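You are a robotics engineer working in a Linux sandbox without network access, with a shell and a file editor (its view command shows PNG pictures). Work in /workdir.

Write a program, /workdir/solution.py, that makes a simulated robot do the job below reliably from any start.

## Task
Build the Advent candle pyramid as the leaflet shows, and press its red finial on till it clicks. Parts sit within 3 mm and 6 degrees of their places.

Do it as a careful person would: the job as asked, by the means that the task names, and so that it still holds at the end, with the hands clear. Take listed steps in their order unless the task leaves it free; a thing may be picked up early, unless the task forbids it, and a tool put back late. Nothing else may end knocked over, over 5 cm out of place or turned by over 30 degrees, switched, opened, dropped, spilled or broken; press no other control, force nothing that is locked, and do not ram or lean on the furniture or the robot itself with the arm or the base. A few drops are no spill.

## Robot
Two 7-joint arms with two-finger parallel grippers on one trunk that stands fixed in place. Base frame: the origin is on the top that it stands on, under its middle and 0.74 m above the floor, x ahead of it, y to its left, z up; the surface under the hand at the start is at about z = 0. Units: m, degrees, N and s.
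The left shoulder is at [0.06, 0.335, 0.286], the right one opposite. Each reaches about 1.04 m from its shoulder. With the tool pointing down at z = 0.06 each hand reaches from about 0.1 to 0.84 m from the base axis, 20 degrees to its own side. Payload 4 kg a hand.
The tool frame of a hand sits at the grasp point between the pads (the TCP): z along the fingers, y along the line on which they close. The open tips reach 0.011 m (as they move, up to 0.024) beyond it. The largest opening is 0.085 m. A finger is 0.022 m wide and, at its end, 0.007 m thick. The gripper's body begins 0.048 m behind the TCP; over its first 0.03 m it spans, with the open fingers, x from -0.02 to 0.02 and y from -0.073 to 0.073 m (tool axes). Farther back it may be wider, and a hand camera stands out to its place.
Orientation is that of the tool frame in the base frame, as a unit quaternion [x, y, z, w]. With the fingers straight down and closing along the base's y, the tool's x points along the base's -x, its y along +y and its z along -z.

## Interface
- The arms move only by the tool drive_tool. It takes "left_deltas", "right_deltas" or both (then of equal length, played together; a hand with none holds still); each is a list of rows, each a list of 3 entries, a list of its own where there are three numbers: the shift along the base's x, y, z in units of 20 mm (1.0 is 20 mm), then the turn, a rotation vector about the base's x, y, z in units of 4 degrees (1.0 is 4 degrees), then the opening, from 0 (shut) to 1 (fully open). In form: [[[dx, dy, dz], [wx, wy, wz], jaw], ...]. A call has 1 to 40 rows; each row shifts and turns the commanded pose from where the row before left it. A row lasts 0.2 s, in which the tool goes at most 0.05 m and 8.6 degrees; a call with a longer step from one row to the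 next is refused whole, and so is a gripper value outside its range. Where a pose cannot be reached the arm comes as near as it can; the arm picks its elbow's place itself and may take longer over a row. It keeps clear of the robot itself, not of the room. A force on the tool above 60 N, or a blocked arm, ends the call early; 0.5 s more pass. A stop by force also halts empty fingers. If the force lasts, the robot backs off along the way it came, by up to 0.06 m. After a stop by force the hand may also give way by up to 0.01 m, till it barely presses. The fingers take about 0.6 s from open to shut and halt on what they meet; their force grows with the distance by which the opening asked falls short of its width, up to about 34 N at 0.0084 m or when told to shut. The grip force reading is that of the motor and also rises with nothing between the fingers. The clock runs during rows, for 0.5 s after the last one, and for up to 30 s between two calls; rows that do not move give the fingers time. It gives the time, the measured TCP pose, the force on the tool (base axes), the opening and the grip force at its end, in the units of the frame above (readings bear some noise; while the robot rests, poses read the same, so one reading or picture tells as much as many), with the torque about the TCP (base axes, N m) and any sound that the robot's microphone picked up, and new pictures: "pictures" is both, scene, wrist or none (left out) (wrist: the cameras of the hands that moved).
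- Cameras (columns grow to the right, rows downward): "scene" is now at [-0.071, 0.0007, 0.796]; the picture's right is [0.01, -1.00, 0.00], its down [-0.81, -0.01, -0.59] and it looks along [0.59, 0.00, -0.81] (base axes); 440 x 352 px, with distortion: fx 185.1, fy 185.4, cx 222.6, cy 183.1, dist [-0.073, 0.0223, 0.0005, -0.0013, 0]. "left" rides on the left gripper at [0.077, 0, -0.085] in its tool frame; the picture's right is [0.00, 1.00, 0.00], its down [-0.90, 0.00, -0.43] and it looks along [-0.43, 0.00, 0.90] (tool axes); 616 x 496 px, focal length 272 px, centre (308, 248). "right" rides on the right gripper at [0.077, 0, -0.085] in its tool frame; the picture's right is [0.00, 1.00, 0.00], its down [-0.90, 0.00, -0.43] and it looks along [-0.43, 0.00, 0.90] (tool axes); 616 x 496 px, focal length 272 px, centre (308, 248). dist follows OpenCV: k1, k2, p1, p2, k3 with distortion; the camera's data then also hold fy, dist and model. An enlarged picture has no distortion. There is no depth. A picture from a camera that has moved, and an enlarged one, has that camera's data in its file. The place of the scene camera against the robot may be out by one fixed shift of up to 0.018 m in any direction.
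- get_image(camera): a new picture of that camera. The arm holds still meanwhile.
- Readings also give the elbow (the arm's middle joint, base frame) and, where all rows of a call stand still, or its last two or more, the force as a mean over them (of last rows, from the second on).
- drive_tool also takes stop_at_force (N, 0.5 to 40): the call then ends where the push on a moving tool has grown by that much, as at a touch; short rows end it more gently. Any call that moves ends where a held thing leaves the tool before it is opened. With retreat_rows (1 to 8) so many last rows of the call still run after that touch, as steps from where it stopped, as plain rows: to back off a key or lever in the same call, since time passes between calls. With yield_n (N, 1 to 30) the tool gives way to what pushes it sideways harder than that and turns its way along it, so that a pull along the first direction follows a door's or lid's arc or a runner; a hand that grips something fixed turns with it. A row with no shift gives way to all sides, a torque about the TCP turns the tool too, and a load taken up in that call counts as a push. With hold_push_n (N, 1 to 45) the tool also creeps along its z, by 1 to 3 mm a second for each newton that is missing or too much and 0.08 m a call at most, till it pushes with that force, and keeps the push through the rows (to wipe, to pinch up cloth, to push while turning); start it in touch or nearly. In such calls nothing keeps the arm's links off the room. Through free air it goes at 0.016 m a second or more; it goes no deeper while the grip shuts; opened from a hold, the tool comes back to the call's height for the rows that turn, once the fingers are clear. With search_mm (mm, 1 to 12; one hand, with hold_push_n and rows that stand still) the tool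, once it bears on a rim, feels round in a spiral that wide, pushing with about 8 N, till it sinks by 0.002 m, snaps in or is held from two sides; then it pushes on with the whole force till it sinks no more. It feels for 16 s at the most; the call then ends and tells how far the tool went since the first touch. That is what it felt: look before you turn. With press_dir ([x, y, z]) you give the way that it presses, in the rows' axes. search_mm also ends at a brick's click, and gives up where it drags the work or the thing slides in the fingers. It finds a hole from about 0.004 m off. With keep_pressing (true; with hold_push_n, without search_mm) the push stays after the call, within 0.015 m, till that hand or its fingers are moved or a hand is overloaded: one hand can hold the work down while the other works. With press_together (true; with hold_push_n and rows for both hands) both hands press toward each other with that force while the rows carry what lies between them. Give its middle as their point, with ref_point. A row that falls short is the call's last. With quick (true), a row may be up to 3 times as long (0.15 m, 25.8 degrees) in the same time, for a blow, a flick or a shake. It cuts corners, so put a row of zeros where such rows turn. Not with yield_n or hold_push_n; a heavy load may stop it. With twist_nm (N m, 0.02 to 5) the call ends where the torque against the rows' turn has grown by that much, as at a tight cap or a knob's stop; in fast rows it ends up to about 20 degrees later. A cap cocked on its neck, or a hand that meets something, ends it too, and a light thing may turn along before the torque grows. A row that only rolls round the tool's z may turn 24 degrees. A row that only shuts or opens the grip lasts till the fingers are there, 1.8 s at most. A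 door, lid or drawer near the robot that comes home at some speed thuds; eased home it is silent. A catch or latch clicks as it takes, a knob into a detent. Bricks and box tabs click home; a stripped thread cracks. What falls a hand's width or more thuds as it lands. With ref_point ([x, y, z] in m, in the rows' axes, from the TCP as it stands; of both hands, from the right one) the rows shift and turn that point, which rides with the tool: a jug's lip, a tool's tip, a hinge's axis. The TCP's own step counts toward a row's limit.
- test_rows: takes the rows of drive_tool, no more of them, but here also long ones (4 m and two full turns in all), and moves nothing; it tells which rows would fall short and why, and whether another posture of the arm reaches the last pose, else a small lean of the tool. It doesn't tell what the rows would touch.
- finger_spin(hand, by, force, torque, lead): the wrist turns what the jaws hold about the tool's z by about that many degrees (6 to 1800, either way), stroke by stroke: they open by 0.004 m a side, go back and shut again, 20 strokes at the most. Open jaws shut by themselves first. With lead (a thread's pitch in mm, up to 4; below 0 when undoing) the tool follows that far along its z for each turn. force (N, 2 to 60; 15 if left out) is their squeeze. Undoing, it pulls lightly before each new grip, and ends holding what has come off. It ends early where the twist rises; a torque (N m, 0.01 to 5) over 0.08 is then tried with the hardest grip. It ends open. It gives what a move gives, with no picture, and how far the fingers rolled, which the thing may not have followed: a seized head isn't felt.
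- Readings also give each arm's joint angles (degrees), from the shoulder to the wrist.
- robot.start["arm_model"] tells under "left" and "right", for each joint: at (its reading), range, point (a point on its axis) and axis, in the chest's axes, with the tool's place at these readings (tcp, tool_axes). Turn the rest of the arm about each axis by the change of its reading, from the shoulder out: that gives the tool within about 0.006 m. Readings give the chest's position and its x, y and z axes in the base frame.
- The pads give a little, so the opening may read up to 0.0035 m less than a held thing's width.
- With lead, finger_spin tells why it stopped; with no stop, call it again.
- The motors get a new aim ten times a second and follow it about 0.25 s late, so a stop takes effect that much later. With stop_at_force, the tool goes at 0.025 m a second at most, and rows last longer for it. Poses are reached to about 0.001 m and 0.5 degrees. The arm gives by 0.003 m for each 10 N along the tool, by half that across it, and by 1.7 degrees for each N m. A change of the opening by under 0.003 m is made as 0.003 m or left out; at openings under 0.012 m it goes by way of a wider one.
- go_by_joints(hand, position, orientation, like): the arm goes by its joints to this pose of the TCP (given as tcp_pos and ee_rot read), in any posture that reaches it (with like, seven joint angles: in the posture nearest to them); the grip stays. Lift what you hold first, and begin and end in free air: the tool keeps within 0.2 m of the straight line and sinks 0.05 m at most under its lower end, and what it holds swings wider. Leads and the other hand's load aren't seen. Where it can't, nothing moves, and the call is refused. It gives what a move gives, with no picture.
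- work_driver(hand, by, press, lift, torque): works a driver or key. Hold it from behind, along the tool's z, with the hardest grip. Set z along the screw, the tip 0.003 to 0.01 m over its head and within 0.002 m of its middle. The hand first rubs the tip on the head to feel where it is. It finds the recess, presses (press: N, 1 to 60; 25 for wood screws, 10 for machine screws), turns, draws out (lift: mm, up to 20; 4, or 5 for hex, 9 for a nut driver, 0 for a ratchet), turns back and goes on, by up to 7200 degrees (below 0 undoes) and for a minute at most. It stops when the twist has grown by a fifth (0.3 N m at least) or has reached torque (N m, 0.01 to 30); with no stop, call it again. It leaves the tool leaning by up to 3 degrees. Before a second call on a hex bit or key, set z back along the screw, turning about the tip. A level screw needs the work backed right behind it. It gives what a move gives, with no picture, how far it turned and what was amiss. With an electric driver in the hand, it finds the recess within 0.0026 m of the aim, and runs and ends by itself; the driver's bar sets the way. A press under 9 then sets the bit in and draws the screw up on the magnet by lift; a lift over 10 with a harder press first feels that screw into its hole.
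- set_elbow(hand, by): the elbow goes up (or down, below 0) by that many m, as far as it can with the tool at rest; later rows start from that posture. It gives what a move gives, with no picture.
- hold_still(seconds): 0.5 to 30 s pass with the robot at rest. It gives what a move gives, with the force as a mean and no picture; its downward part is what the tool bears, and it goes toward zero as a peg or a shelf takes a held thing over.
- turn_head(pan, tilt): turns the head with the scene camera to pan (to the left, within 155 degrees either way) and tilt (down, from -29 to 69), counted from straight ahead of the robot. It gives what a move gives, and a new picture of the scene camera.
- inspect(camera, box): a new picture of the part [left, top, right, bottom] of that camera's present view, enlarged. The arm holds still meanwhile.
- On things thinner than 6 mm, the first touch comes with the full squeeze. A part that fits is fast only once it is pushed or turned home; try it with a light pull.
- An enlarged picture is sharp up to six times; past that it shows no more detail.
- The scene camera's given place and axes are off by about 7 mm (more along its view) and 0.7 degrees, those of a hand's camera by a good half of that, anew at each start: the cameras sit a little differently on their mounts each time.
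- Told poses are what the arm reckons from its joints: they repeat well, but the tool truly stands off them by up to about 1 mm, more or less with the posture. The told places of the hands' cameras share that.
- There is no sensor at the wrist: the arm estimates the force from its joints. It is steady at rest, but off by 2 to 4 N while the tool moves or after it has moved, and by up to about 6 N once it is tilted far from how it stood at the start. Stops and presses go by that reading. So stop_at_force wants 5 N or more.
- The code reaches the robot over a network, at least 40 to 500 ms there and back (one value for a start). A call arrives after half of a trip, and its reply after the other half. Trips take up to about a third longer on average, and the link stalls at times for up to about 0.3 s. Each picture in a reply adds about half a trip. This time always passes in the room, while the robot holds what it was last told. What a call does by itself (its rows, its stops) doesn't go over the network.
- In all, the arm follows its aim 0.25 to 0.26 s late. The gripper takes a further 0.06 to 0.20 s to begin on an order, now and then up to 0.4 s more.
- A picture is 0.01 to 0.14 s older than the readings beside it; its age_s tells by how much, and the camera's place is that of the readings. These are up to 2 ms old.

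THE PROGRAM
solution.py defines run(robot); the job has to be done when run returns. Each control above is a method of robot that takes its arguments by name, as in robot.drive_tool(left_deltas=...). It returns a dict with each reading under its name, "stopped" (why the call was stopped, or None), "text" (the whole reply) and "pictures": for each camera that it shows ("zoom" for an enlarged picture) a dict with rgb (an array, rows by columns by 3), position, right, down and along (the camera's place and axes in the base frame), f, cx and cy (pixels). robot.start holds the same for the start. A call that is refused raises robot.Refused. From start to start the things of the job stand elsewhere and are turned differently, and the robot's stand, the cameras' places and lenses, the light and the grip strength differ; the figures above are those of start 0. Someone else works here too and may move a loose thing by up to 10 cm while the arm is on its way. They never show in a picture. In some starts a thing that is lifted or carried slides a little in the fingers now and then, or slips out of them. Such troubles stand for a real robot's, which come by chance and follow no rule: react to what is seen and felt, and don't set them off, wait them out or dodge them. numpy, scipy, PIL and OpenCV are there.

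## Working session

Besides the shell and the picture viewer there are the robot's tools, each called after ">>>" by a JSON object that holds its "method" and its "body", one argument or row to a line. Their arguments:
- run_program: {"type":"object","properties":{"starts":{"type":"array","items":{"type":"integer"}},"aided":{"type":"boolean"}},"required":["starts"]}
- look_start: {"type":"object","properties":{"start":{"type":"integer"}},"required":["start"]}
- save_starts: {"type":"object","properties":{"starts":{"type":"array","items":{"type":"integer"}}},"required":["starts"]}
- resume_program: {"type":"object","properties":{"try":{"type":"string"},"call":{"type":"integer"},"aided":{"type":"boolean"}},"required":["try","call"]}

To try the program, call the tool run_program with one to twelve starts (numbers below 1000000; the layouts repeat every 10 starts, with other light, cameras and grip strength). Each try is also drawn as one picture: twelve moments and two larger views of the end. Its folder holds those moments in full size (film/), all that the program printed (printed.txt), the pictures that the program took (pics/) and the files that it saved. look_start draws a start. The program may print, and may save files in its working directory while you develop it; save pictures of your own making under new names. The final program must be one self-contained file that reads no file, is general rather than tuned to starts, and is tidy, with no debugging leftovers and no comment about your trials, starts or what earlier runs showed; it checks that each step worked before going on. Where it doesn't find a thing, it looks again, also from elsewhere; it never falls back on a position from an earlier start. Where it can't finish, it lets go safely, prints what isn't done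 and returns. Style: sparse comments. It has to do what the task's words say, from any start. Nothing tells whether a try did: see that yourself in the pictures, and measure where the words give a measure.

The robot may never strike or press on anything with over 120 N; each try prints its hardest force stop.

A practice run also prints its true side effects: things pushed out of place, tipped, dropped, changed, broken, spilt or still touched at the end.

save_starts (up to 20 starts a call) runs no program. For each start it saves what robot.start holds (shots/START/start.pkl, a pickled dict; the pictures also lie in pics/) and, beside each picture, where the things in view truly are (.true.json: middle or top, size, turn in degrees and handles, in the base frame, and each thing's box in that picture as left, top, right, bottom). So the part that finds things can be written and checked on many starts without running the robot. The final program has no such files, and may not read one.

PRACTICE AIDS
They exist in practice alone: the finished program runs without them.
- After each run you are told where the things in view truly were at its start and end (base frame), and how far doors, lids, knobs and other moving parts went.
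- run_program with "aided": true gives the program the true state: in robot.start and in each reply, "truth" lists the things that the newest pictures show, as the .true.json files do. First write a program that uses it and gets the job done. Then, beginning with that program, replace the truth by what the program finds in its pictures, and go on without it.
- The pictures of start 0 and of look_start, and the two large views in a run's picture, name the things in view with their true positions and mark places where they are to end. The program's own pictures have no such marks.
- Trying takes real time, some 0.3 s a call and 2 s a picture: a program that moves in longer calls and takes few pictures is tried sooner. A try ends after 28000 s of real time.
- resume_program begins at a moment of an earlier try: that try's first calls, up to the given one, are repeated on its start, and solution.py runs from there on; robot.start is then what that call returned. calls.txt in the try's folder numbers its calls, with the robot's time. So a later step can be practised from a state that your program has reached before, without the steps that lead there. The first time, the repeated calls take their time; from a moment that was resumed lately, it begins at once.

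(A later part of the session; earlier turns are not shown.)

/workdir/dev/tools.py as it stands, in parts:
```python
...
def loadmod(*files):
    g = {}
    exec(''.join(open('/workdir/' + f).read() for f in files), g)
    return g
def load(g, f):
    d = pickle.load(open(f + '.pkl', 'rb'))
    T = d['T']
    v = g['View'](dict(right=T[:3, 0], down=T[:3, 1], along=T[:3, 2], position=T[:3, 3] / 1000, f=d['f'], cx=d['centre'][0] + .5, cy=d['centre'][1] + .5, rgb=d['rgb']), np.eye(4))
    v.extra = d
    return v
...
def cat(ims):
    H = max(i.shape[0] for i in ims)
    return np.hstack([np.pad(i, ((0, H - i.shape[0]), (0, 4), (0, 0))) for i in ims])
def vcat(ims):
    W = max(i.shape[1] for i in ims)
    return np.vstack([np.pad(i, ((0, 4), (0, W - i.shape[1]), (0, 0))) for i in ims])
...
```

>>> {"method": "run_program", "body": {
  "starts": [0,2,8,15],
  "aided": true
}}

```text
start 0: the program ran to its end; ended at 86 s after 44 calls; force stops 0; side effects: none; picture: runs/013_start0/film.png
truly, at the start (base frame, m): pyramid base middle [0.544, -0.033, 0.01], turned 76.0 degrees; pyramid turntable middle [0.45, -0.333, 0.026], turned 89.0 degrees; carol singer middle [0.594, -0.389, 0.037], turned 89.0 degrees; carol singer middle [0.595, -0.337, 0.037], turned 89.0 degrees; carol singer middle [0.597, -0.285, 0.037], turned 89.0 degrees; turned pillar middle [0.359, -0.383, 0.076], turned 89.0 degrees; brass candle holder middle [0.539, -0.388, 0.02], turned 89.0 degrees; turned pillar middle [0.36, -0.331, 0.076], turned 89.0 degrees; brass candle holder middle [0.54, -0.336, 0.02], turned 89.0 degrees; turned pillar middle [0.362, -0.279, 0.076], turned 89.0 degrees; brass candle holder middle [0.542, -0.284, 0.02], turned 89.0 degrees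; turned pillar middle [0.363, -0.227, 0.076], turned 89.0 degrees; brass candle holder middle [0.543, -0.232, 0.02], turned 89.0 degrees; pyramid shaft middle [0.453, -0.229, 0.085], turned 89.0 degrees; red pyramid candle middle [0.35, 0.21, 0.038], turned 90.0 degrees; red pyramid candle middle [0.405, 0.21, 0.038], turned 90.0 degrees
truly, at the end (base frame, m): pyramid base middle [0.544, -0.033, 0.01], turned 76.0 degrees; pyramid turntable middle [0.45, -0.333, 0.026], turned 89.0 degrees; carol singer middle [0.594, -0.389, 0.037], turned 89.0 degrees; carol singer middle [0.595, -0.337, 0.037], turned 89.0 degrees; carol singer middle [0.597, -0.285, 0.037], turned 89.0 degrees; turned pillar middle [0.359, -0.383, 0.076], turned 89.0 degrees; brass candle holder middle [0.539, -0.388, 0.02], turned 89.0 degrees; turned pillar middle [0.36, -0.331, 0.076], turned 89.0 degrees; brass candle holder middle [0.54, -0.336, 0.02], turned 89.0 degrees; turned pillar middle [0.362, -0.279, 0.076], turned 89.0 degrees; brass candle holder middle [0.542, -0.284, 0.02], turned 89.0 degrees; turned pillar middle [0.363, -0.227, 0.076], turned 89.0 degrees; pyramid shaft middle [0.453, -0.229, 0.085], turned 89.0 degrees; red pyramid candle middle [0.35, 0.21, 0.038], turned 90.0 degrees; red pyramid candle middle [0.405, 0.21, 0.038], turned 90.0 degrees; red pyramid candle middle [0.535, 0.415, 0.038], turned 90.0 degrees

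start 2: the program ran to its end; ended at 83 s after 44 calls; force stops 0; side effects: none; picture: runs/013_start2/film.png
truly, at the start (base frame, m): pyramid base middle [0.55, -0.014, 0.01], turned 83.0 degrees; pyramid turntable middle [0.464, -0.332, 0.026], turned 91.0 degrees; carol singer middle [0.61, -0.382, 0.037], turned 91.0 degrees; carol singer middle [0.609, -0.33, 0.037], turned 91.0 degrees; carol singer middle [0.608, -0.278, 0.037], turned 91.0 degrees; turned pillar middle [0.375, -0.385, 0.076], turned 91.0 degrees; brass candle holder middle [0.555, -0.383, 0.02], turned 91.0 degrees; turned pillar middle [0.374, -0.333, 0.076], turned 91.0 degrees; brass candle holder middle [0.554, -0.331, 0.02], turned 91.0 degrees; turned pillar middle [0.373, -0.281, 0.076], turned 91.0 degrees; brass candle holder middle [0.553, -0.279, 0.02], turned 91.0 degrees; turned pillar middle [0.372, -0.229, 0.076], turned 91.0 degrees; brass candle holder middle [0.552, -0.227, 0.02], turned 91.0 degrees; pyramid shaft middle [0.462, -0.228, 0.085], turned 91.0 degrees; red pyramid candle middle [0.35, 0.21, 0.038], turned 90.0 degrees; red pyramid candle middle [0.405, 0.21, 0.038], turned 90.0 degrees
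truly, at the end (base frame, m): pyramid base middle [0.55, -0.014, 0.01], turned 83.0 degrees; pyramid turntable middle [0.464, -0.332, 0.026], turned 91.0 degrees; carol singer middle [0.61, -0.382, 0.037], turned 91.0 degrees; carol singer middle [0.609, -0.33, 0.037], turned 91.0 degrees; carol singer middle [0.608, -0.278, 0.037], turned 91.0 degrees; turned pillar middle [0.375, -0.385, 0.076], turned 91.0 degrees; brass candle holder middle [0.555, -0.383, 0.02], turned 91.0 degrees; turned pillar middle [0.374, -0.333, 0.076], turned 91.0 degrees; brass candle holder middle [0.554, -0.331, 0.02], turned 91.0 degrees; turned pillar middle [0.373, -0.281, 0.076], turned 91.0 degrees; brass candle holder middle [0.553, -0.279, 0.02], turned 91.0 degrees; turned pillar middle [0.372, -0.229, 0.076], turned 91.0 degrees; brass candle holder middle [0.552, -0.227, 0.02], turned 91.0 degrees; pyramid shaft middle [0.462, -0.228, 0.085], turned 91.0 degrees; red pyramid candle middle [0.35, 0.21, 0.038], turned 90.0 degrees; red pyramid candle middle [0.405, 0.21, 0.038], turned 90.0 degrees

start 8: the program ran to its end; ended at 87 s after 44 calls; force stops 0; side effects: none; picture: runs/013_start8/film.png
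truly, at the start (base frame, m): pyramid base middle [0.496, -0.029, 0.01], turned 65.0 degrees; pyramid turntable middle [0.453, -0.343, 0.026], turned 83.0 degrees; carol singer middle [0.591, -0.412, 0.037], turned 83.0 degrees; carol singer middle [0.597, -0.36, 0.037], turned 83.0 degrees; carol singer middle [0.603, -0.308, 0.037], turned 83.0 degrees; turned pillar middle [0.358, -0.384, 0.076], turned 83.0 degrees; brass candle holder middle [0.537, -0.405, 0.02], turned 83.0 degrees; turned pillar middle [0.364, -0.333, 0.076], turned 83.0 degrees; brass candle holder middle [0.543, -0.354, 0.02], turned 83.0 degrees; turned pillar middle [0.37, -0.281, 0.076], turned 83.0 degrees; brass candle holder middle [0.549, -0.302, 0.02], turned 83.0 degrees; turned pillar middle [0.376, -0.229, 0.076], turned 83.0 degrees; brass candle holder middle [0.555, -0.25, 0.02], turned 83.0 degrees; pyramid shaft middle [0.465, -0.24, 0.085], turned 83.0 degrees; red pyramid candle middle [0.35, 0.21, 0.038], turned 90.0 degrees; red pyramid candle middle [0.405, 0.21, 0.038], turned 90.0 degrees
truly, at the end (base frame, m): pyramid base middle [0.496, -0.029, 0.01], turned 65.0 degrees; pyramid turntable middle [0.453, -0.343, 0.026], turned 83.0 degrees; carol singer middle [0.591, -0.412, 0.037], turned 83.0 degrees; carol singer middle [0.597, -0.36, 0.037], turned 83.0 degrees; carol singer middle [0.603, -0.308, 0.037], turned 83.0 degrees; turned pillar middle [0.358, -0.384, 0.076], turned 83.0 degrees; brass candle holder middle [0.537, -0.405, 0.02], turned 83.0 degrees; turned pillar middle [0.364, -0.333, 0.076], turned 83.0 degrees; turned pillar middle [0.37, -0.281, 0.076], turned 83.0 degrees; brass candle holder middle [0.549, -0.302, 0.02], turned 83.0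 degrees; turned pillar middle [0.376, -0.229, 0.076], turned 83.0 degrees; brass candle holder middle [0.555, -0.25, 0.02], turned 83.0 degrees; pyramid shaft middle [0.465, -0.24, 0.085], turned 83.0 degrees; red pyramid candle middle [0.35, 0.21, 0.038], turned 90.0 degrees; red pyramid candle middle [0.405, 0.21, 0.038], turned 90.0 degrees; red pyramid candle middle [0.535, 0.415, 0.038], turned 90.0 degrees

start 15: the program ran to its end; ended at 66 s after 44 calls; force stops 0; side effects: none; picture: runs/013_start15/film.png
truly, at the start (base frame, m): pyramid base middle [0.525, -0.052, 0.01], turned 71.0 degrees; pyramid turntable middle [0.443, -0.336, 0.026], turned 89.0 degrees; carol singer middle [0.588, -0.39, 0.037], turned 89.0 degrees; carol singer middle [0.588, -0.338, 0.037], turned 89.0 degrees; carol singer middle [0.589, -0.286, 0.037], turned 89.0 degrees; turned pillar middle [0.353, -0.387, 0.076], turned 89.0 degrees; brass candle holder middle [0.533, -0.389, 0.02], turned 89.0 degrees; turned pillar middle [0.353, -0.335, 0.076], turned 89.0 degrees; brass candle holder middle [0.533, -0.337, 0.02], turned 89.0 degrees; turned pillar middle [0.354, -0.283, 0.076], turned 89.0 degrees; brass candle holder middle [0.534, -0.285, 0.02], turned 89.0 degrees; turned pillar middle [0.355, -0.231, 0.076], turned 89.0 degrees; brass candle holder middle [0.535, -0.233, 0.02], turned 89.0 degrees; pyramid shaft middle [0.445, -0.232, 0.085], turned 89.0 degrees; red pyramid candle middle [0.355, 0.198, 0.038], turned 95.0 degrees; red pyramid candle middle [0.41, 0.202, 0.038], turned 95.0 degrees
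truly, at the end (base frame, m): pyramid base middle [0.525, -0.052, 0.01], turned 71.0 degrees; pyramid turntable middle [0.443, -0.336, 0.026], turned 89.0 degrees; carol singer middle [0.588, -0.39, 0.037], turned 89.0 degrees; carol singer middle [0.588, -0.338, 0.037], turned 89.0 degrees; carol singer middle [0.589, -0.286, 0.037], turned 89.0 degrees; turned pillar middle [0.353, -0.387, 0.076], turned 89.0 degrees; brass candle holder middle [0.533, -0.389, 0.02], turned 89.0 degrees; turned pillar middle [0.353, -0.335, 0.076], turned 89.0 degrees; brass candle holder middle [0.533, -0.337, 0.02], turned 89.0 degrees; turned pillar middle [0.354, -0.283, 0.076], turned 89.0 degrees; brass candle holder middle [0.534, -0.285, 0.02], turned 89.0 degrees; turned pillar middle [0.355, -0.231, 0.076], turned 89.0 degrees; brass candle holder middle [0.535, -0.233, 0.02], turned 89.0 degrees; pyramid shaft middle [0.445, -0.232, 0.085], turned 89.0 degrees; red pyramid candle middle [0.355, 0.198, 0.038], turned 95.0 degrees; red pyramid candle middle [0.41, 0.202, 0.038], turned 95.0 degrees
```

```bash
cd /workdir; python3 -c "
import sys; sys.path.insert(0,'/workdir/dev')
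from tools import *
g=loadmod('dev/core.py','dev/hand.py','dev/shapes.py'); globals().update(g)
ims=[load(g,f'runs/013_start{s}/{n}').rgb.astype('u1')[::-1,::-1,::-1] for s in (0,2) for n in ('leaf4','leaf11','leaf12')]
cv2.imwrite('v/a.png',vcat([cat(ims[:3]),cat(ims[3:])]))
"; grep -h -B1 '^\[\[' runs/013_*/log.txt; for s in 0 2 8 15; do awk 'NR==6||NR==12' runs/013_start$s/log.txt; done
```

```text
cal left 0.85 0.89 8 [  2.15   1.34  -0.14   0.2   -0.21   0.52 543.14 -32.85  75.75] 0.136
cal right 0.85 0.85 8 [  0.57  -0.4    2.27  -0.4   -0.33  -0.09 544.42 -33.13  75.6 ] 0.128
cal left 0.84 0.87 8 [  3.15   0.43  -4.22  -0.28   0.05   0.03 550.03 -14.51  82.84] 0.078
cal right 0.84 0.94 8 [ -1.58  -0.98  -6.18   0.41   0.28  -0.04 550.   -13.61  83.02] 0.099
cal left 0.84 0.9 8 [  2.23   1.55  -1.44   0.01   0.32  -0.56 495.72 -28.45  64.79] 0.122
cal right 0.85 0.58 4 [ -4.06   0.78   8.12   0.21  -0.07   0.19 494.05 -28.25  64.49] 0.175
cal left 0.85 0.62 5 [  0.58   1.71   2.83  -0.01  -0.12   0.32 525.05 -51.83  71.12] 0.101
cal right 0.85 0.8 6 [ -1.73   1.73   3.04  -0.37   0.35  -0.26 526.27 -51.71  71.36] 0.091
```

View /workdir/v/a.png

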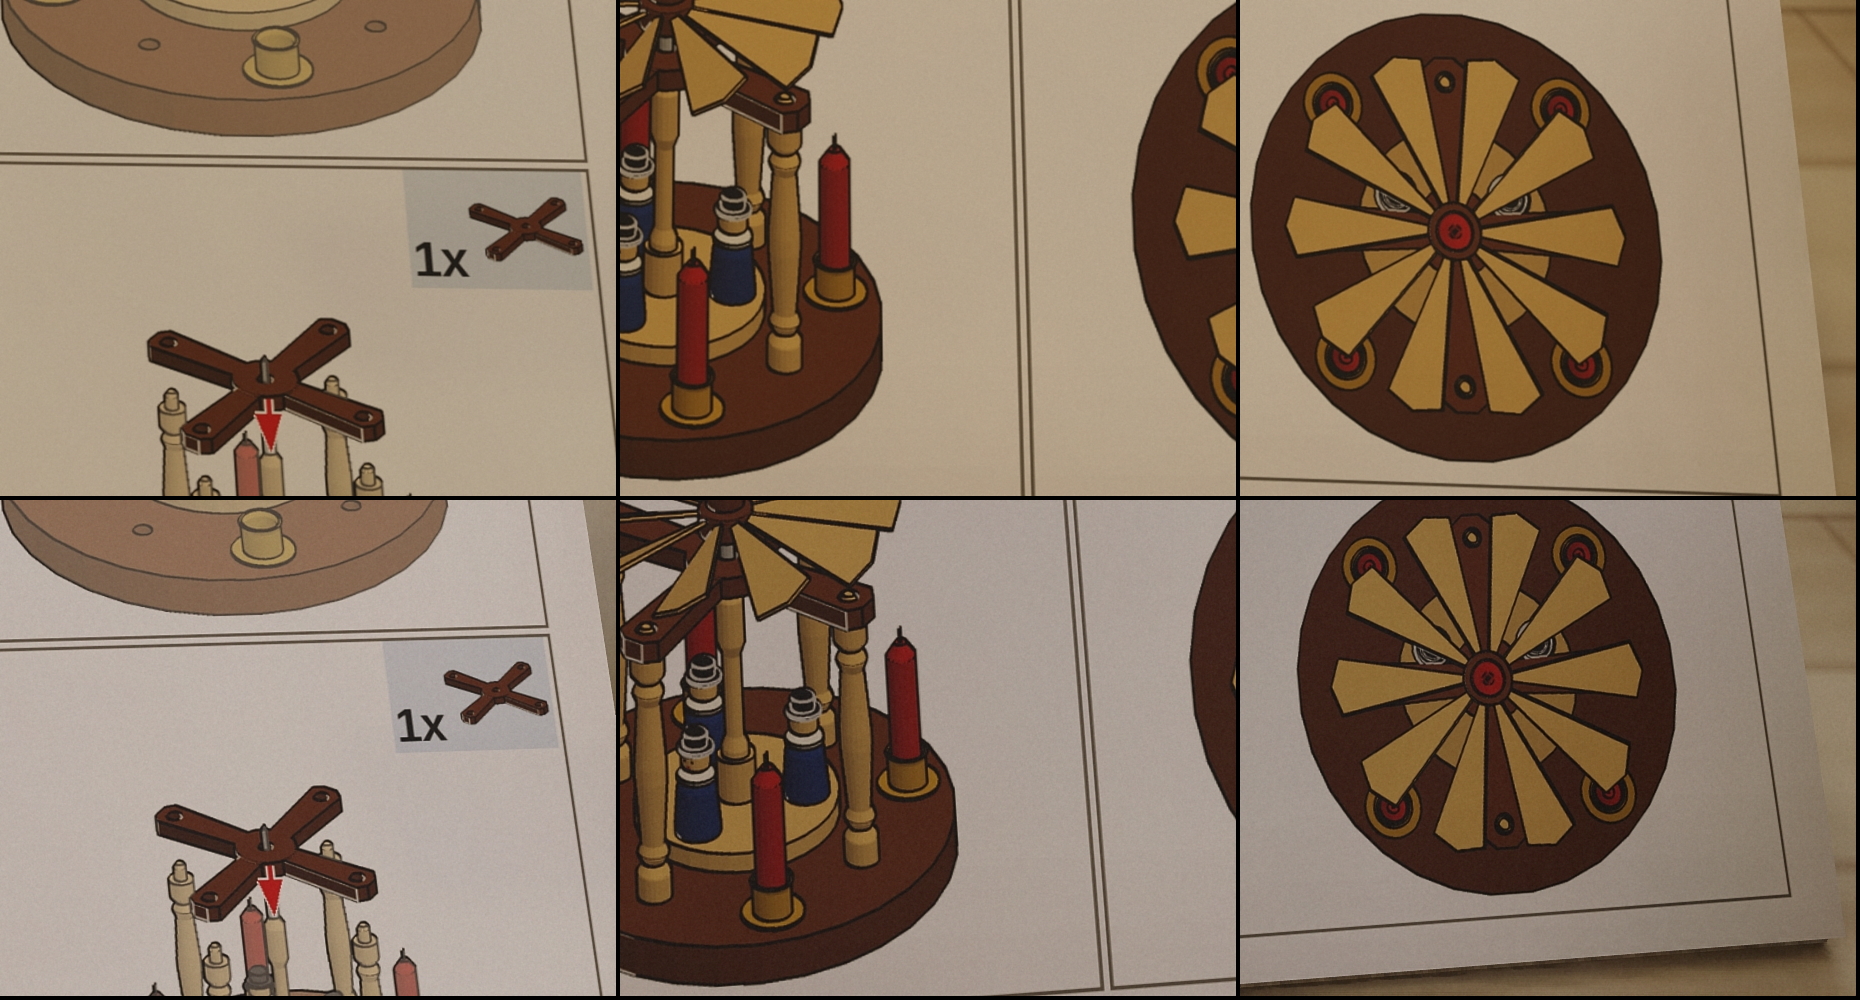

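```bash
cd /workdir && ls . dev runs && cat dev/core.py
```

```text
.:
dev
pics
runs
shots
solution.py
start0
v

dev:
ba.py
core.py
hand.py
hooks.py
lib0.py
mosaic.py
rect.py
shapes.py
tile.py
tools.py

runs:
002_start1
003_start0
004_start0
005_start0
006_start0
007_start0
008_start0
009_start0
010_start0
010_start3
011_start0
012_start0
013_start0
013_start15
013_start2
013_start8
import cv2
import numpy as np
from scipy.optimize import least_squares
from scipy.spatial.transform import Rotation

# All lengths are in millimetres, all angles in degrees.
DOWN = np.diag([-1.0, 1.0, -1.0])


class Trouble(Exception):
    pass


# ---------------------------------------------------------------- geometry

def turn(x=0.0, y=0.0, z=0.0):
    return Rotation.from_rotvec([x, y, z], degrees=True).as_matrix()


def frame(p=(0, 0, 0), R=None):
    T = np.eye(4)
    T[:3, 3] = p
    if R is not None:
        T[:3, :3] = R
    return T


def upright(x, y, z, yaw=0.0):
    return frame((x, y, z), turn(z=yaw))


def screw(x):
    return frame(x[:3], turn(*x[3:6]))


def apply(T, X):
    return np.asarray(X, float) @ T[:3, :3].T + T[:3, 3]


def inv(T):
    return frame(-T[:3, :3].T @ T[:3, 3], T[:3, :3].T)


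def yaw_of(T):
    return np.degrees(np.arctan2(T[1, 0] - T[0, 1], T[0, 0] + T[1, 1]))


def tilt_of(T):
    return np.degrees(np.arccos(np.clip(T[2, 2], -1, 1)))


def wrap(a, period=360.0):
    return (a + period / 2) % period - period / 2


def polar(r, a):
    return r * np.array([np.cos(np.radians(a)), np.sin(np.radians(a))])


def dist(a, b):
    return float(np.linalg.norm(np.subtract(a, b)))


# ---------------------------------------------------------------- pictures

class View:
    def __init__(self, picture, mount):
        u, _, v = np.linalg.svd(np.stack([picture[k] for k in ("right", "down", "along")], 1))
        self.told = frame(1000 * np.asarray(picture["position"]), u @ v)
        self.T = self.told @ mount
        self.f = picture["f"]
        self.centre = np.array([picture["cx"], picture["cy"]]) - 0.5
        self.rgb = np.asarray(picture["rgb"], np.float32)
        self.size = np.array(self.rgb.shape[1::-1])
        self.lab = cv2.GaussianBlur(cv2.cvtColor(self.rgb / 255, cv2.COLOR_RGB2Lab), (0, 0), 0.8)
        self.fields = {}

    @property
    def eye(self):
        return self.T[:3, 3]

    def project(self, X):
        d = (X - self.eye) @ self.T[:3, :3]
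        return self.centre + self.f * d[..., :2] / np.maximum(d[..., 2:], 1.0)

    def scale(self, X):
        """Pixels per millimetre at X."""
        return self.f / np.maximum((X - self.eye) @ self.T[:3, 2], 1.0)

    def on_level(self, uv, z):
        ray = np.append((np.asarray(uv) - self.centre) / self.f, 1) @ self.T[:3, :3].T
        return self.eye + ray * (z - self.eye[2]) / ray[2]

    def shows(self, uv, margin=2):
        return np.all((uv >= margin) & (uv < self.size - 1 - margin), -1)

    @staticmethod
    def sample(image, uv):
        flat = uv.reshape(-1, uv.shape[-2], 2).astype(np.float32)
        out = np.concatenate([cv2.remap(image, flat[i:i + 30000], None, cv2.INTER_LINEAR,
                                        borderMode=cv2.BORDER_REPLICATE)
                              for i in range(0, len(flat), 30000)])
        return out.reshape(uv.shape[:-1] + image.shape[2:])

    def field(self, blur):
        """Edge direction as a doubled angle, of a length that saturates with the contrast."""
        blur = max(0.5, round(blur * 2) / 2)
        if blur not in self.fields:
            lab = cv2.GaussianBlur(self.lab, (0, 0), blur * 0.6)
            gx = cv2.Sobel(lab, cv2.CV_32F, 1, 0, scale=0.125)
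            gy = cv2.Sobel(lab, cv2.CV_32F, 0, 1, scale=0.125)
            J = np.dstack([(gx * gx - gy * gy).sum(2), 2 * (gx * gy).sum(2), (gx * gx + gy * gy).sum(2)])
            J = cv2.GaussianBlur(J, (0, 0), blur * 0.6)
            field = J[..., :2] / (J[..., 2:] + (2.5 / (1 + 0.4 * blur)) ** 2)
            field[[0, -1]] = field[:, [0, -1]] = 0
            self.fields[blur] = np.ascontiguousarray(field)
        return self.fields[blur]


class Shape:
    """A turned solid, given by its (radius, height) profile, with further rings and lines on it."""

    def __init__(self, profile=(), rings=(), lines=(), gap=1.0):
        self.profile = np.array(profile, float).reshape(-1, 2)
        self.rings, self.lines, self.gap = rings, lines, gap
        if len(self.profile):
            self.low = self.profile[:, 1].min() - 1
            cells = np.round((self.profile - [0, self.low]) * 10).astype(np.int32)
            self.solid = np.zeros(cells.max(0)[::-1] + 10, np.uint8)
            cv2.fillPoly(self.solid, [cells], 1)

    def hides(self, X, eye):
        if not len(self.profile):
            return np.zeros(len(X), bool)
        ray = eye - X
        ray /= np.linalg.norm(ray, axis=1, keepdims=True)
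        P = X[:, None] + ray[:, None] * np.geomspace(0.7, 120, 60)[:, None]
        r = np.minimum(np.hypot(P[..., 0], P[..., 1]) * 10 + 2, self.solid.shape[1] - 1)
        z = np.clip((P[..., 2] - self.low) * 10 + 1, 0, self.solid.shape[0] - 1)
        return self.solid[z.astype(int), r.astype(int)].any(1)

    def edges(self, eye, coarse=1.0):
        """Points and directions of the edges that an eye at this place sees."""
        gap = self.gap * coarse
        points, tangents = [], []

        def ring(x, y, z, r):
            a = np.linspace(0, 2 * np.pi, int(np.clip(2 * np.pi * r / gap, 10, 90)), endpoint=False)
            out = np.stack([np.cos(a), np.sin(a), 0 * a], 1)
            return [x, y, z] + r * out, np.stack([-np.sin(a), np.cos(a), 0 * a], 1), out

        def line(a, b):
            length = dist(a, b)
            n = int(length / gap)
            if n:
                points.append(a + np.outer((np.arange(n) + 0.5) / n, b - a))
                tangents.append(np.tile((b - a) / length, (n, 1)))

        run = np.diff(self.profile, axis=0)
        normals = run[:, ::-1] * [1, -1] / np.linalg.norm(run, axis=1, keepdims=True)
        reach, bearing = np.hypot(*eye[:2]) + 1e-6, np.arctan2(eye[1], eye[0])
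        for i, (nr, nz) in enumerate(normals):
            (r, z), (r2, z2) = self.profile[i:i + 2]
            if i and r > 0.5:
                X, D, out = ring(0, 0, z, r)
                faces = [((n[0] * out + [0, 0, n[1]]) * (eye - X)).sum(1) > 0 for n in normals[i - 1:i + 1]]
                keep = faces[0] != faces[1]
                if normals[i - 1] @ normals[i] < 0.3:
                    keep |= faces[0]
                points.append(X[keep])
                tangents.append(D[keep])
            if nr > 0.1:
                c = (nr * r - nz * (eye[2] - z)) / (nr * reach)
                if abs(c) < 1:
                    for a in bearing + np.arccos(c) * np.array([1, -1]):
                        line(np.array([r * np.cos(a), r * np.sin(a), z]),
                             np.array([r2 * np.cos(a), r2 * np.sin(a), z2]))
        for spec in self.rings:
            X, D, _ = ring(*spec)
            points.append(X)
            tangents.append(D)
        for a, b in self.lines:
            line(np.array(a, float), np.array(b, float))
        X, D = np.concatenate(points), np.concatenate(tangents)
        seen = ~self.hides(X, eye)
        return X[seen], D[seen]


def outline(view, shape, T, coarse=1.0, hidden=None):
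    """The shape's edges in the picture: points in the room, their pixels and the normals there."""
    X, D = shape.edges(apply(inv(T), view.eye), coarse)
    X, D = apply(T, X), D @ T[:3, :3].T
    if hidden is not None:
        seen = ~hidden(X, view)
        X, D = X[seen], D[seen]
    uv = view.project(X)
    along = view.project(X + 0.1 * D) - uv
    along /= np.linalg.norm(along, axis=1, keepdims=True) + 1e-9
    return X, uv, along[:, ::-1] * [1, -1]


def match(view, shape, T, shifts, blur, hidden=None):
    """How well the picture's edges run along the shape's, for each shift of it."""
    X, _, n = outline(view, shape, T, max(1.0, blur), hidden)
    if len(X) < 8:
        return np.zeros(len(shifts))
    field = view.field(blur * view.scale(T[:3, 3]))
    doubled = np.stack([n[:, 0] ** 2 - n[:, 1] ** 2, 2 * n[:, 0] * n[:, 1]], 1)
    return (view.sample(field, view.project(X + shifts[:, None])) * doubled).sum(2).mean(1)


def grid(radius, step):
    s = np.arange(-(radius // step), radius // step + 1) * step
    g = np.stack(np.meshgrid(s, s, [0.0]), -1).reshape(-1, 3)
    return g[np.linalg.norm(g, axis=1) <= radius + 1e-6]


def search(views, shape, T, radius, step, yaws=(0,), hidden=None):
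    shifts, best = grid(radius, step), (-1.0, T)
    for yaw in yaws:
        turned = T @ upright(0, 0, 0, yaw)
        score = np.mean([match(v, shape, turned, shifts, step, hidden) for v in views], 0)
        if score.max() > best[0]:
            best = score.max(), frame(shifts[score.argmax()]) @ turned
    return best[1], best[0]


def find_edges(view, X, uv, n, reach):
    """For each point, how far along its normal the picture has an edge (pixels), and how surely."""
    scale = view.scale(X)
    span = np.maximum(reach * scale, 2.0)
    s = np.linspace(-1, 1, 25) * span[:, None]
    side = n[:, ::-1] * [1, -1] * np.maximum(0.3 * scale, 1.0)[:, None]
    P = uv[:, None] + s[..., None] * n[:, None]
    half = np.maximum(span / 12, 1.0)[:, None, None] * n[:, None]
    step = sum(view.sample(view.lab, P + half + k * side[:, None])
               - view.sample(view.lab, P - half + k * side[:, None]) for k in (-1, 0, 1)) / 3
    g = np.linalg.norm(step, axis=2)
    peak = np.zeros_like(g)
    peak[:, 1:-1] = g[:, 1:-1] * ((g[:, 1:-1] >= g[:, :-2]) & (g[:, 1:-1] >= g[:, 2:]))
    k = np.clip((np.sqrt(peak) * np.exp(-np.linspace(-1, 1, 25) ** 2)).argmax(1), 1, 23)
    i = np.arange(len(k))
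    a, b, c = g[i, k - 1], g[i, k], g[i, k + 1]
    offset = s[i, k] + np.clip((a - c) / (2 * (a - 2 * b + c) - 1e-6), -0.5, 0.5) * span / 12
    sure = peak[i, k] ** 2 / (peak[i, k] ** 2 + 9.0)
    return offset, sure * view.shows(uv)


def fit(views, shape, T, slack, reaches=(2.0, 1.2, 0.8, 0.6), hidden=None, prior=None):
    """Fits the shape's pose to the edges. Slack says how far each of its six coordinates may stray.
    Returns the pose and the share of the outline that lies on edges."""
    slack, prior, share = np.asarray(slack, float), T if prior is None else prior, 0.0
    for reach in reaches:
        rows, errors, weights, widths = [], [], [], []
        for view in views:
            X, uv, n = outline(view, shape, T, hidden=hidden)
            seen = view.shows(uv)
            X, uv, n = X[seen], uv[seen], n[seen]
            if len(X) < 8:
                continue
            offset, sure = find_edges(view, X, uv, n, reach)
            scale = view.scale(X)
            moves = [np.tile(e, (len(X), 1)) for e in np.eye(3)]
            moves += [np.radians(np.cross(e, X - T[:3, 3])) for e in np.eye(3)]
            rows.append(np.stack([((view.project(X + 0.01 * m) - uv) * n).sum(1) * 100 / scale for m in moves], 1))
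            errors.append(offset / scale)
            weights.append(sure)
            widths.append(np.maximum(reach / 4, 0.4 / scale))
        if not rows:
            return T, 0.0
        J, e, sure, width = map(np.concatenate, (rows, errors, weights, widths))
        strayed = np.append(T[:3, 3] - prior[:3, 3],
                            Rotation.from_matrix(T[:3, :3] @ prior[:3, :3].T).as_rotvec(degrees=True))
        stiff, x = 1 / np.maximum(slack, 1e-4) ** 2, np.zeros(6)
        for _ in range(6):
            w = sure / (1 + ((e - J @ x) / width) ** 2) ** 2 / 0.3 ** 2
            x = np.linalg.solve(J.T @ (J * w[:, None]) + np.diag(stiff), J.T @ (w * e) - stiff * strayed)
        T = frame(T[:3, 3] + x[:3], turn(*x[3:]) @ T[:3, :3])
        share = float(np.mean(sure * (np.abs(e - J @ x) < 1.7 * width)))
    return T, share
```

```bash
cd /workdir && cat dev/hand.py dev/shapes.py dev/hooks.py dev/tools.py
```

```text
# ---------------------------------------------------------------- hands

class Hand:
    def __init__(self, robot, name):
        self.robot, self.name = robot, name
        self.side = 1 if name == "left" else -1
        self.jaw, self.yaw, self.mount = 1.0, 0.0, np.eye(4)
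        self.read(robot.start)
        self.aim = self.T.copy()
        self.lens = inv(self.T) @ View(robot.start["pictures"][name], self.mount).told
        self.picture = robot.start["pictures"][name]

    def read(self, reply):
        get = lambda key: np.array(reply[f"{self.name}_{key}"])
        self.T = frame(1000 * get("tcp_pos"), Rotation.from_quat(get("ee_rot")).as_matrix())
        self.yaw += wrap(yaw_of(self.T @ frame(R=DOWN)) - self.yaw)
        self.force, self.gap = get("contact_force"), 1000 * float(get("finger_gap"))
        self.reply = reply

    @property
    def p(self):
        return self.T[:3, 3].copy()

    def tool(self, p, yaw):
        return frame(p, turn(z=yaw) @ DOWN)

    def drive(self, rows, **options):
        for i in range(0, len(rows), 40):
            part = rows[i:i + 40]
            self.read(self.robot.drive_tool(**{self.name + "_deltas": part}, **options))
            for shift, spin, _ in part:
                self.aim = frame(self.aim[:3, 3] + 20 * np.array(shift), turn(*4 * np.array(spin)) @ self.aim[:3, :3])
            off = Rotation.from_matrix(self.T[:3, :3] @ self.aim[:3, :3].T).as_rotvec(degrees=True)
            lost = self.reply["stopped"] or "hold_push_n" in options or dist(self.p, self.aim[:3, 3]) > 4
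            k = 1.0 if lost else 0.3
            self.aim = frame(self.aim[:3, 3] + k * (self.p - self.aim[:3, 3]), turn(*k * off) @ self.aim[:3, :3])
            if self.reply["stopped"]:
                break
        return self.reply["stopped"]

    def go(self, *poses, step=40.0, rest=1, **options):
        rows, at = [], self.aim
        for T in poses:
            shift = T[:3, 3] - at[:3, 3]
            spin = Rotation.from_matrix(T[:3, :3] @ at[:3, :3].T).as_rotvec(degrees=True)
            n = int(np.ceil(max(np.linalg.norm(shift) / step, np.linalg.norm(spin) / 8, 1e-3)))
            rows += [[(shift / n / 20).tolist(), (spin / n / 4).tolist(), self.jaw]] * n
            at = T
        return self.drive(rows + [[[0, 0, 0], [0, 0, 0], self.jaw]] * rest, **options)

    def travel(self, p, yaw, height):
        """Rises to the height, crosses over while turning, and comes down."""
        p0, yaw0 = self.aim[:3, 3], self.yaw
        top = max(height, p0[2], p[2])
        a, b = np.array([p0[0], p0[1], top]), np.array([p[0], p[1], top])
        n = int(abs(yaw - yaw0) // 120) + 1
        way = [frame(a, self.aim[:3, :3])] + [self.tool(a + (b - a) * k / n, yaw0 + (yaw - yaw0) * k / n) for k in range(1, n + 1)]
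        self.yaw = yaw
        return self.go(*way, self.tool(p, yaw))

    def open_to(self, gap, rest=1):
        self.jaw = float(np.clip(gap / 85, 0, 1))
        return self.drive([[[0, 0, 0], [0, 0, 0], self.jaw]] * (1 + rest))

    def look(self, at=None, width=None):
        """A picture, enlarged so as to show about this width round a point."""
        picture = self.picture
        if at is not None:
            d = apply(inv(self.T @ self.lens @ self.mount), at)
            size = np.array(picture["rgb"].shape[1::-1])
            half = np.clip(width * picture["f"] / d[2] / size[1], 1 / 6, 1) * size / 2
            mid = np.clip([picture["cx"], picture["cy"]] + picture["f"] * d[:2] / d[2], half, size - half)
            box = [int(round(x)) for x in (*(mid - half), *(mid + half))]
            if half[0] < 0.45 * size[0]:
                return View(self.robot.inspect(camera=self.name, box=box)["pictures"]["zoom"], self.mount)
        return View(self.robot.get_image(camera=self.name)["pictures"][self.name], self.mount)


BASE_TOP = 20.0
BASE_HOLES = [(0.0, 0.0, 3.5)] + [(*polar(80 if k % 2 else 68, 45 * k), 4.3) for k in range(8)]
BASE = Shape(rings=[(x, y, 0, r) for x, y, r in BASE_HOLES], gap=0.8)


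def calibrate(hand, base):
    """Finds how the camera truly sits on the hand, from the base's holes seen from several sides."""
    seen = []
    for yaw, rise, back in ((90, 190, 0), (90, 90, 50), (180, 90, 50), (180, 190, 0), (270, 90, 50), (225, 130, 0)):
        yaw *= hand.side
        hand.travel(base[:3, 3] + [*polar(back, yaw), rise], yaw, 0)
        view = hand.look(base[:3, 3], 190)
        T, score = search([view], BASE, base, 14, 1.5, (-2, 0, 2))
        T, share = fit([view], BASE, T, (9, 9, 9, 2, 2, 5))
        n0 = len(seen)
        for x, y, r in BASE_HOLES:
            hole, good = fit([view], Shape(rings=[(0, 0, 0, r)], gap=0.5), T @ frame((x, y, 0)), (1, 1, 0, 0, 0, 0), (1.0, 0.8))
            uv = view.project(hole[:3, 3])
            if good > 0.7 and view.shows(uv, 15):
                seen.append((view, np.array([x, y, 0]), uv))

        def misfit(x):
            T, mount, out = upright(x[6], x[7], BASE_TOP, x[8]), screw(x), []
            for view, spot, uv in seen:
                view.T, X = view.told @ mount, apply(T, spot)
                out.append((view.project(X) - uv) / view.scale(X))
            return np.append(out, x[:6] * [0.03, 0.03, 0.03, 0.3, 0.3, 0.3])

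        best = least_squares(misfit, [0] * 6 + [*base[:2, 3], yaw_of(base)], loss="soft_l1", f_scale=0.2)
        hand.mount, base = screw(best.x), upright(*best.x[6:8], BASE_TOP, best.x[8])
        print('cal', hand.name, round(score, 2), round(share, 2), len(seen) - n0, best.x.round(2), np.sqrt(np.mean(best.fun ** 2)).round(3))
    return base


# ---------------------------------------------------------------- the kit

def spokes(corners, count):
    return [(turn(z=360 * k / count) @ a, turn(z=360 * k / count) @ b)
            for k in range(count) for a, b in zip(corners, corners[1:])]


TRAY_TOP = 15.0
HOLDER = Shape([(0, -10), (3.8, -10), (3.8, 0), (6, 0), (14.5, 2), (14.5, 3.3), (9, 2.5), (9, 17), (9.9, 18.6),
                (8.3, 18.6), (7.6, 17), (7.6, 3), (0, 3)], gap=0.7)
TURNTABLE = Shape([(0, -10), (3, -10), (3, 2), (47, 2), (47, 11), (9, 11), (9, 31.6), (3.5, 31.6), (3.5, 20), (0, 20)],
                  rings=[(*polar(32, 120 * k), 11, 3.5) for k in range(3)])
SINGER = Shape([(0, -5), (3, -5), (3, 0), (10.4, 0), (10.4, 2), (9.4, 23.5), (7.5, 26.7), (9, 26.7), (9, 28.5), (4, 30.5),
                (6.8, 33), (6.8, 41), (8.5, 41), (8.5, 42.3), (5.4, 42.3), (5.8, 48), (5, 49), (0, 49)], gap=0.7)
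CANDLE = Shape([(0, 0), (7, 0), (7, 62), (3, 68), (0.5, 68), (0.5, 75), (0, 75)], gap=0.8)
PILLAR = Shape([(0, -10), (3.9, -10), (3.9, 0), (8, 0), (8, 12), (5.2, 16), (7, 21), (5.7, 26), (7.4, 62), (5.6, 95), (7.1, 99),
                (5.2, 104.5), (7.6, 109), (7.6, 121), (3.9, 121), (3.9, 129.5), (2.8, 131.6), (0, 131.6)])
SHAFT = Shape([(0, -11), (3, -11), (3, 0), (6.4, 0), (6.4, 5), (4.5, 11), (4.5, 51), (6.8, 56), (6.8, 78.5), (4, 85), (3.5, 85),
               (3.5, 113), (2, 113), (2, 147), (0.8, 150), (0, 150)])
CROSS = Shape(rings=[(0, 0, 10, 4.7)] + [(*polar(68, 90 * k), 10, 4.9) for k in range(4)],
              lines=spokes([(17.5, -8.5, 10), (74, -11, 10), (79, -6, 10), (79, 6, 10), (74, 11, 10), (17.5, 8.5, 10)], 4), gap=1.5)
FAN_HUB = Shape([(0, 0), (11, 0), (12.7, 2), (12.7, 12), (8.8, 15), (8.8, 28.5), (7.3, 30), (0, 30)], gap=0.7)
FINIAL = Shape([(0, 0), (6, 0), (8.3, 4.5), (8.3, 14), (2.9, 20), (0.8, 30), (0, 30)], gap=0.6)


import pickle, builtins, time as _time
np.set_printoptions(precision=2, suppress=True, linewidth=200)
_log = []
def print(*a):
    with open('log.txt', 'a') as f:
        builtins.print(*a, file=f)
def keep(view, name, **extra):
    pickle.dump(dict(rgb=view.rgb.astype('u1'), T=view.T, told=view.told, f=view.f, centre=view.centre, **extra), open(name + '.pkl', 'wb'))
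def truth(robot, name):
    return sorted([upright(*(1000 * np.array(t['centre'])), t['yaw']) for t in robot.start['truth'] if t['name'] == name], key=lambda T: -T[1, 3])
import pickle, sys, cv2, numpy as np
np.set_printoptions(precision=2, suppress=True, linewidth=200)
def loadmod(*files):
    g = {}
    exec(''.join(open('/workdir/' + f).read() for f in files), g)
    return g
def load(g, f):
    d = pickle.load(open(f + '.pkl', 'rb'))
    T = d['T']
    v = g['View'](dict(right=T[:3, 0], down=T[:3, 1], along=T[:3, 2], position=T[:3, 3] / 1000, f=d['f'], cx=d['centre'][0] + .5, cy=d['centre'][1] + .5, rgb=d['rgb']), np.eye(4))
    v.extra = d
    return v
def rectify(v, axis, z0, z1, w, k, t=None):
    a = np.array([axis[0], axis[1], 0.])
    n = a - v.eye; n[2] = 0; n /= np.linalg.norm(n)
    if t is None: t = np.array([n[1], -n[0], 0])
    s = np.arange(-w * k, w * k) / k; z = np.arange(z1 * k, z0 * k, -1) / k
    X = a + s[None, :, None] * t + z[:, None, None] * np.array([0, 0, 1.])
    im = cv2.remap(v.rgb, v.project(X).astype('f4'), None, cv2.INTER_CUBIC)[..., ::-1]
    im = np.clip(255 * (np.maximum(im, 0) / 255.) ** 0.75, 0, 255).astype('u1').copy()
    for zi in range(z0, z1):
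        if zi % (5 if k > 5 else 10) == 0:
            y = int((z1 - zi) * k); cv2.line(im, (0, y), (20 if zi % 10 == 0 else 10, y), (255, 255, 0), 1)
            if zi % 10 == 0: cv2.putText(im, str(zi), (22, y + 4), 0, 0.4, (255, 255, 0), 1)
    for si in range(-w, w + 1):
        if si % (5 if k > 5 else 10) == 0:
            x = int((si + w) * k); cv2.line(im, (x, 0), (x, 24 if si == 0 else 10), (255, 255, 0), 1); cv2.line(im, (x, im.shape[0] - (24 if si == 0 else 10)), (x, im.shape[0]), (255, 255, 0), 1)
    return im
def cat(ims):
    H = max(i.shape[0] for i in ims)
    return np.hstack([np.pad(i, ((0, H - i.shape[0]), (0, 4), (0, 0))) for i in ims])
def vcat(ims):
    W = max(i.shape[1] for i in ims)
    return np.vstack([np.pad(i, ((0, 4), (0, W - i.shape[1]), (0, 0))) for i in ims])
def draw(g, v, items, k=1, hidden=None, label=None):
    im = cv2.resize(v.rgb.astype('u1')[..., ::-1], None, fx=k, fy=k, interpolation=cv2.INTER_CUBIC).copy()
    for shape, T in items:
        _, uv, _ = g['outline'](v, shape, T, hidden=hidden)
        for p in (uv + .5) * k - .5:
            cv2.circle(im, tuple(np.round(np.clip(p, -1e4, 1e4) * 16).astype(int).tolist()), 12, (0, 255, 0), -1, cv2.LINE_AA, 4)
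    if label: cv2.putText(im, label, (4, 16), 0, 0.5, (255, 255, 0), 1)
    return im
```

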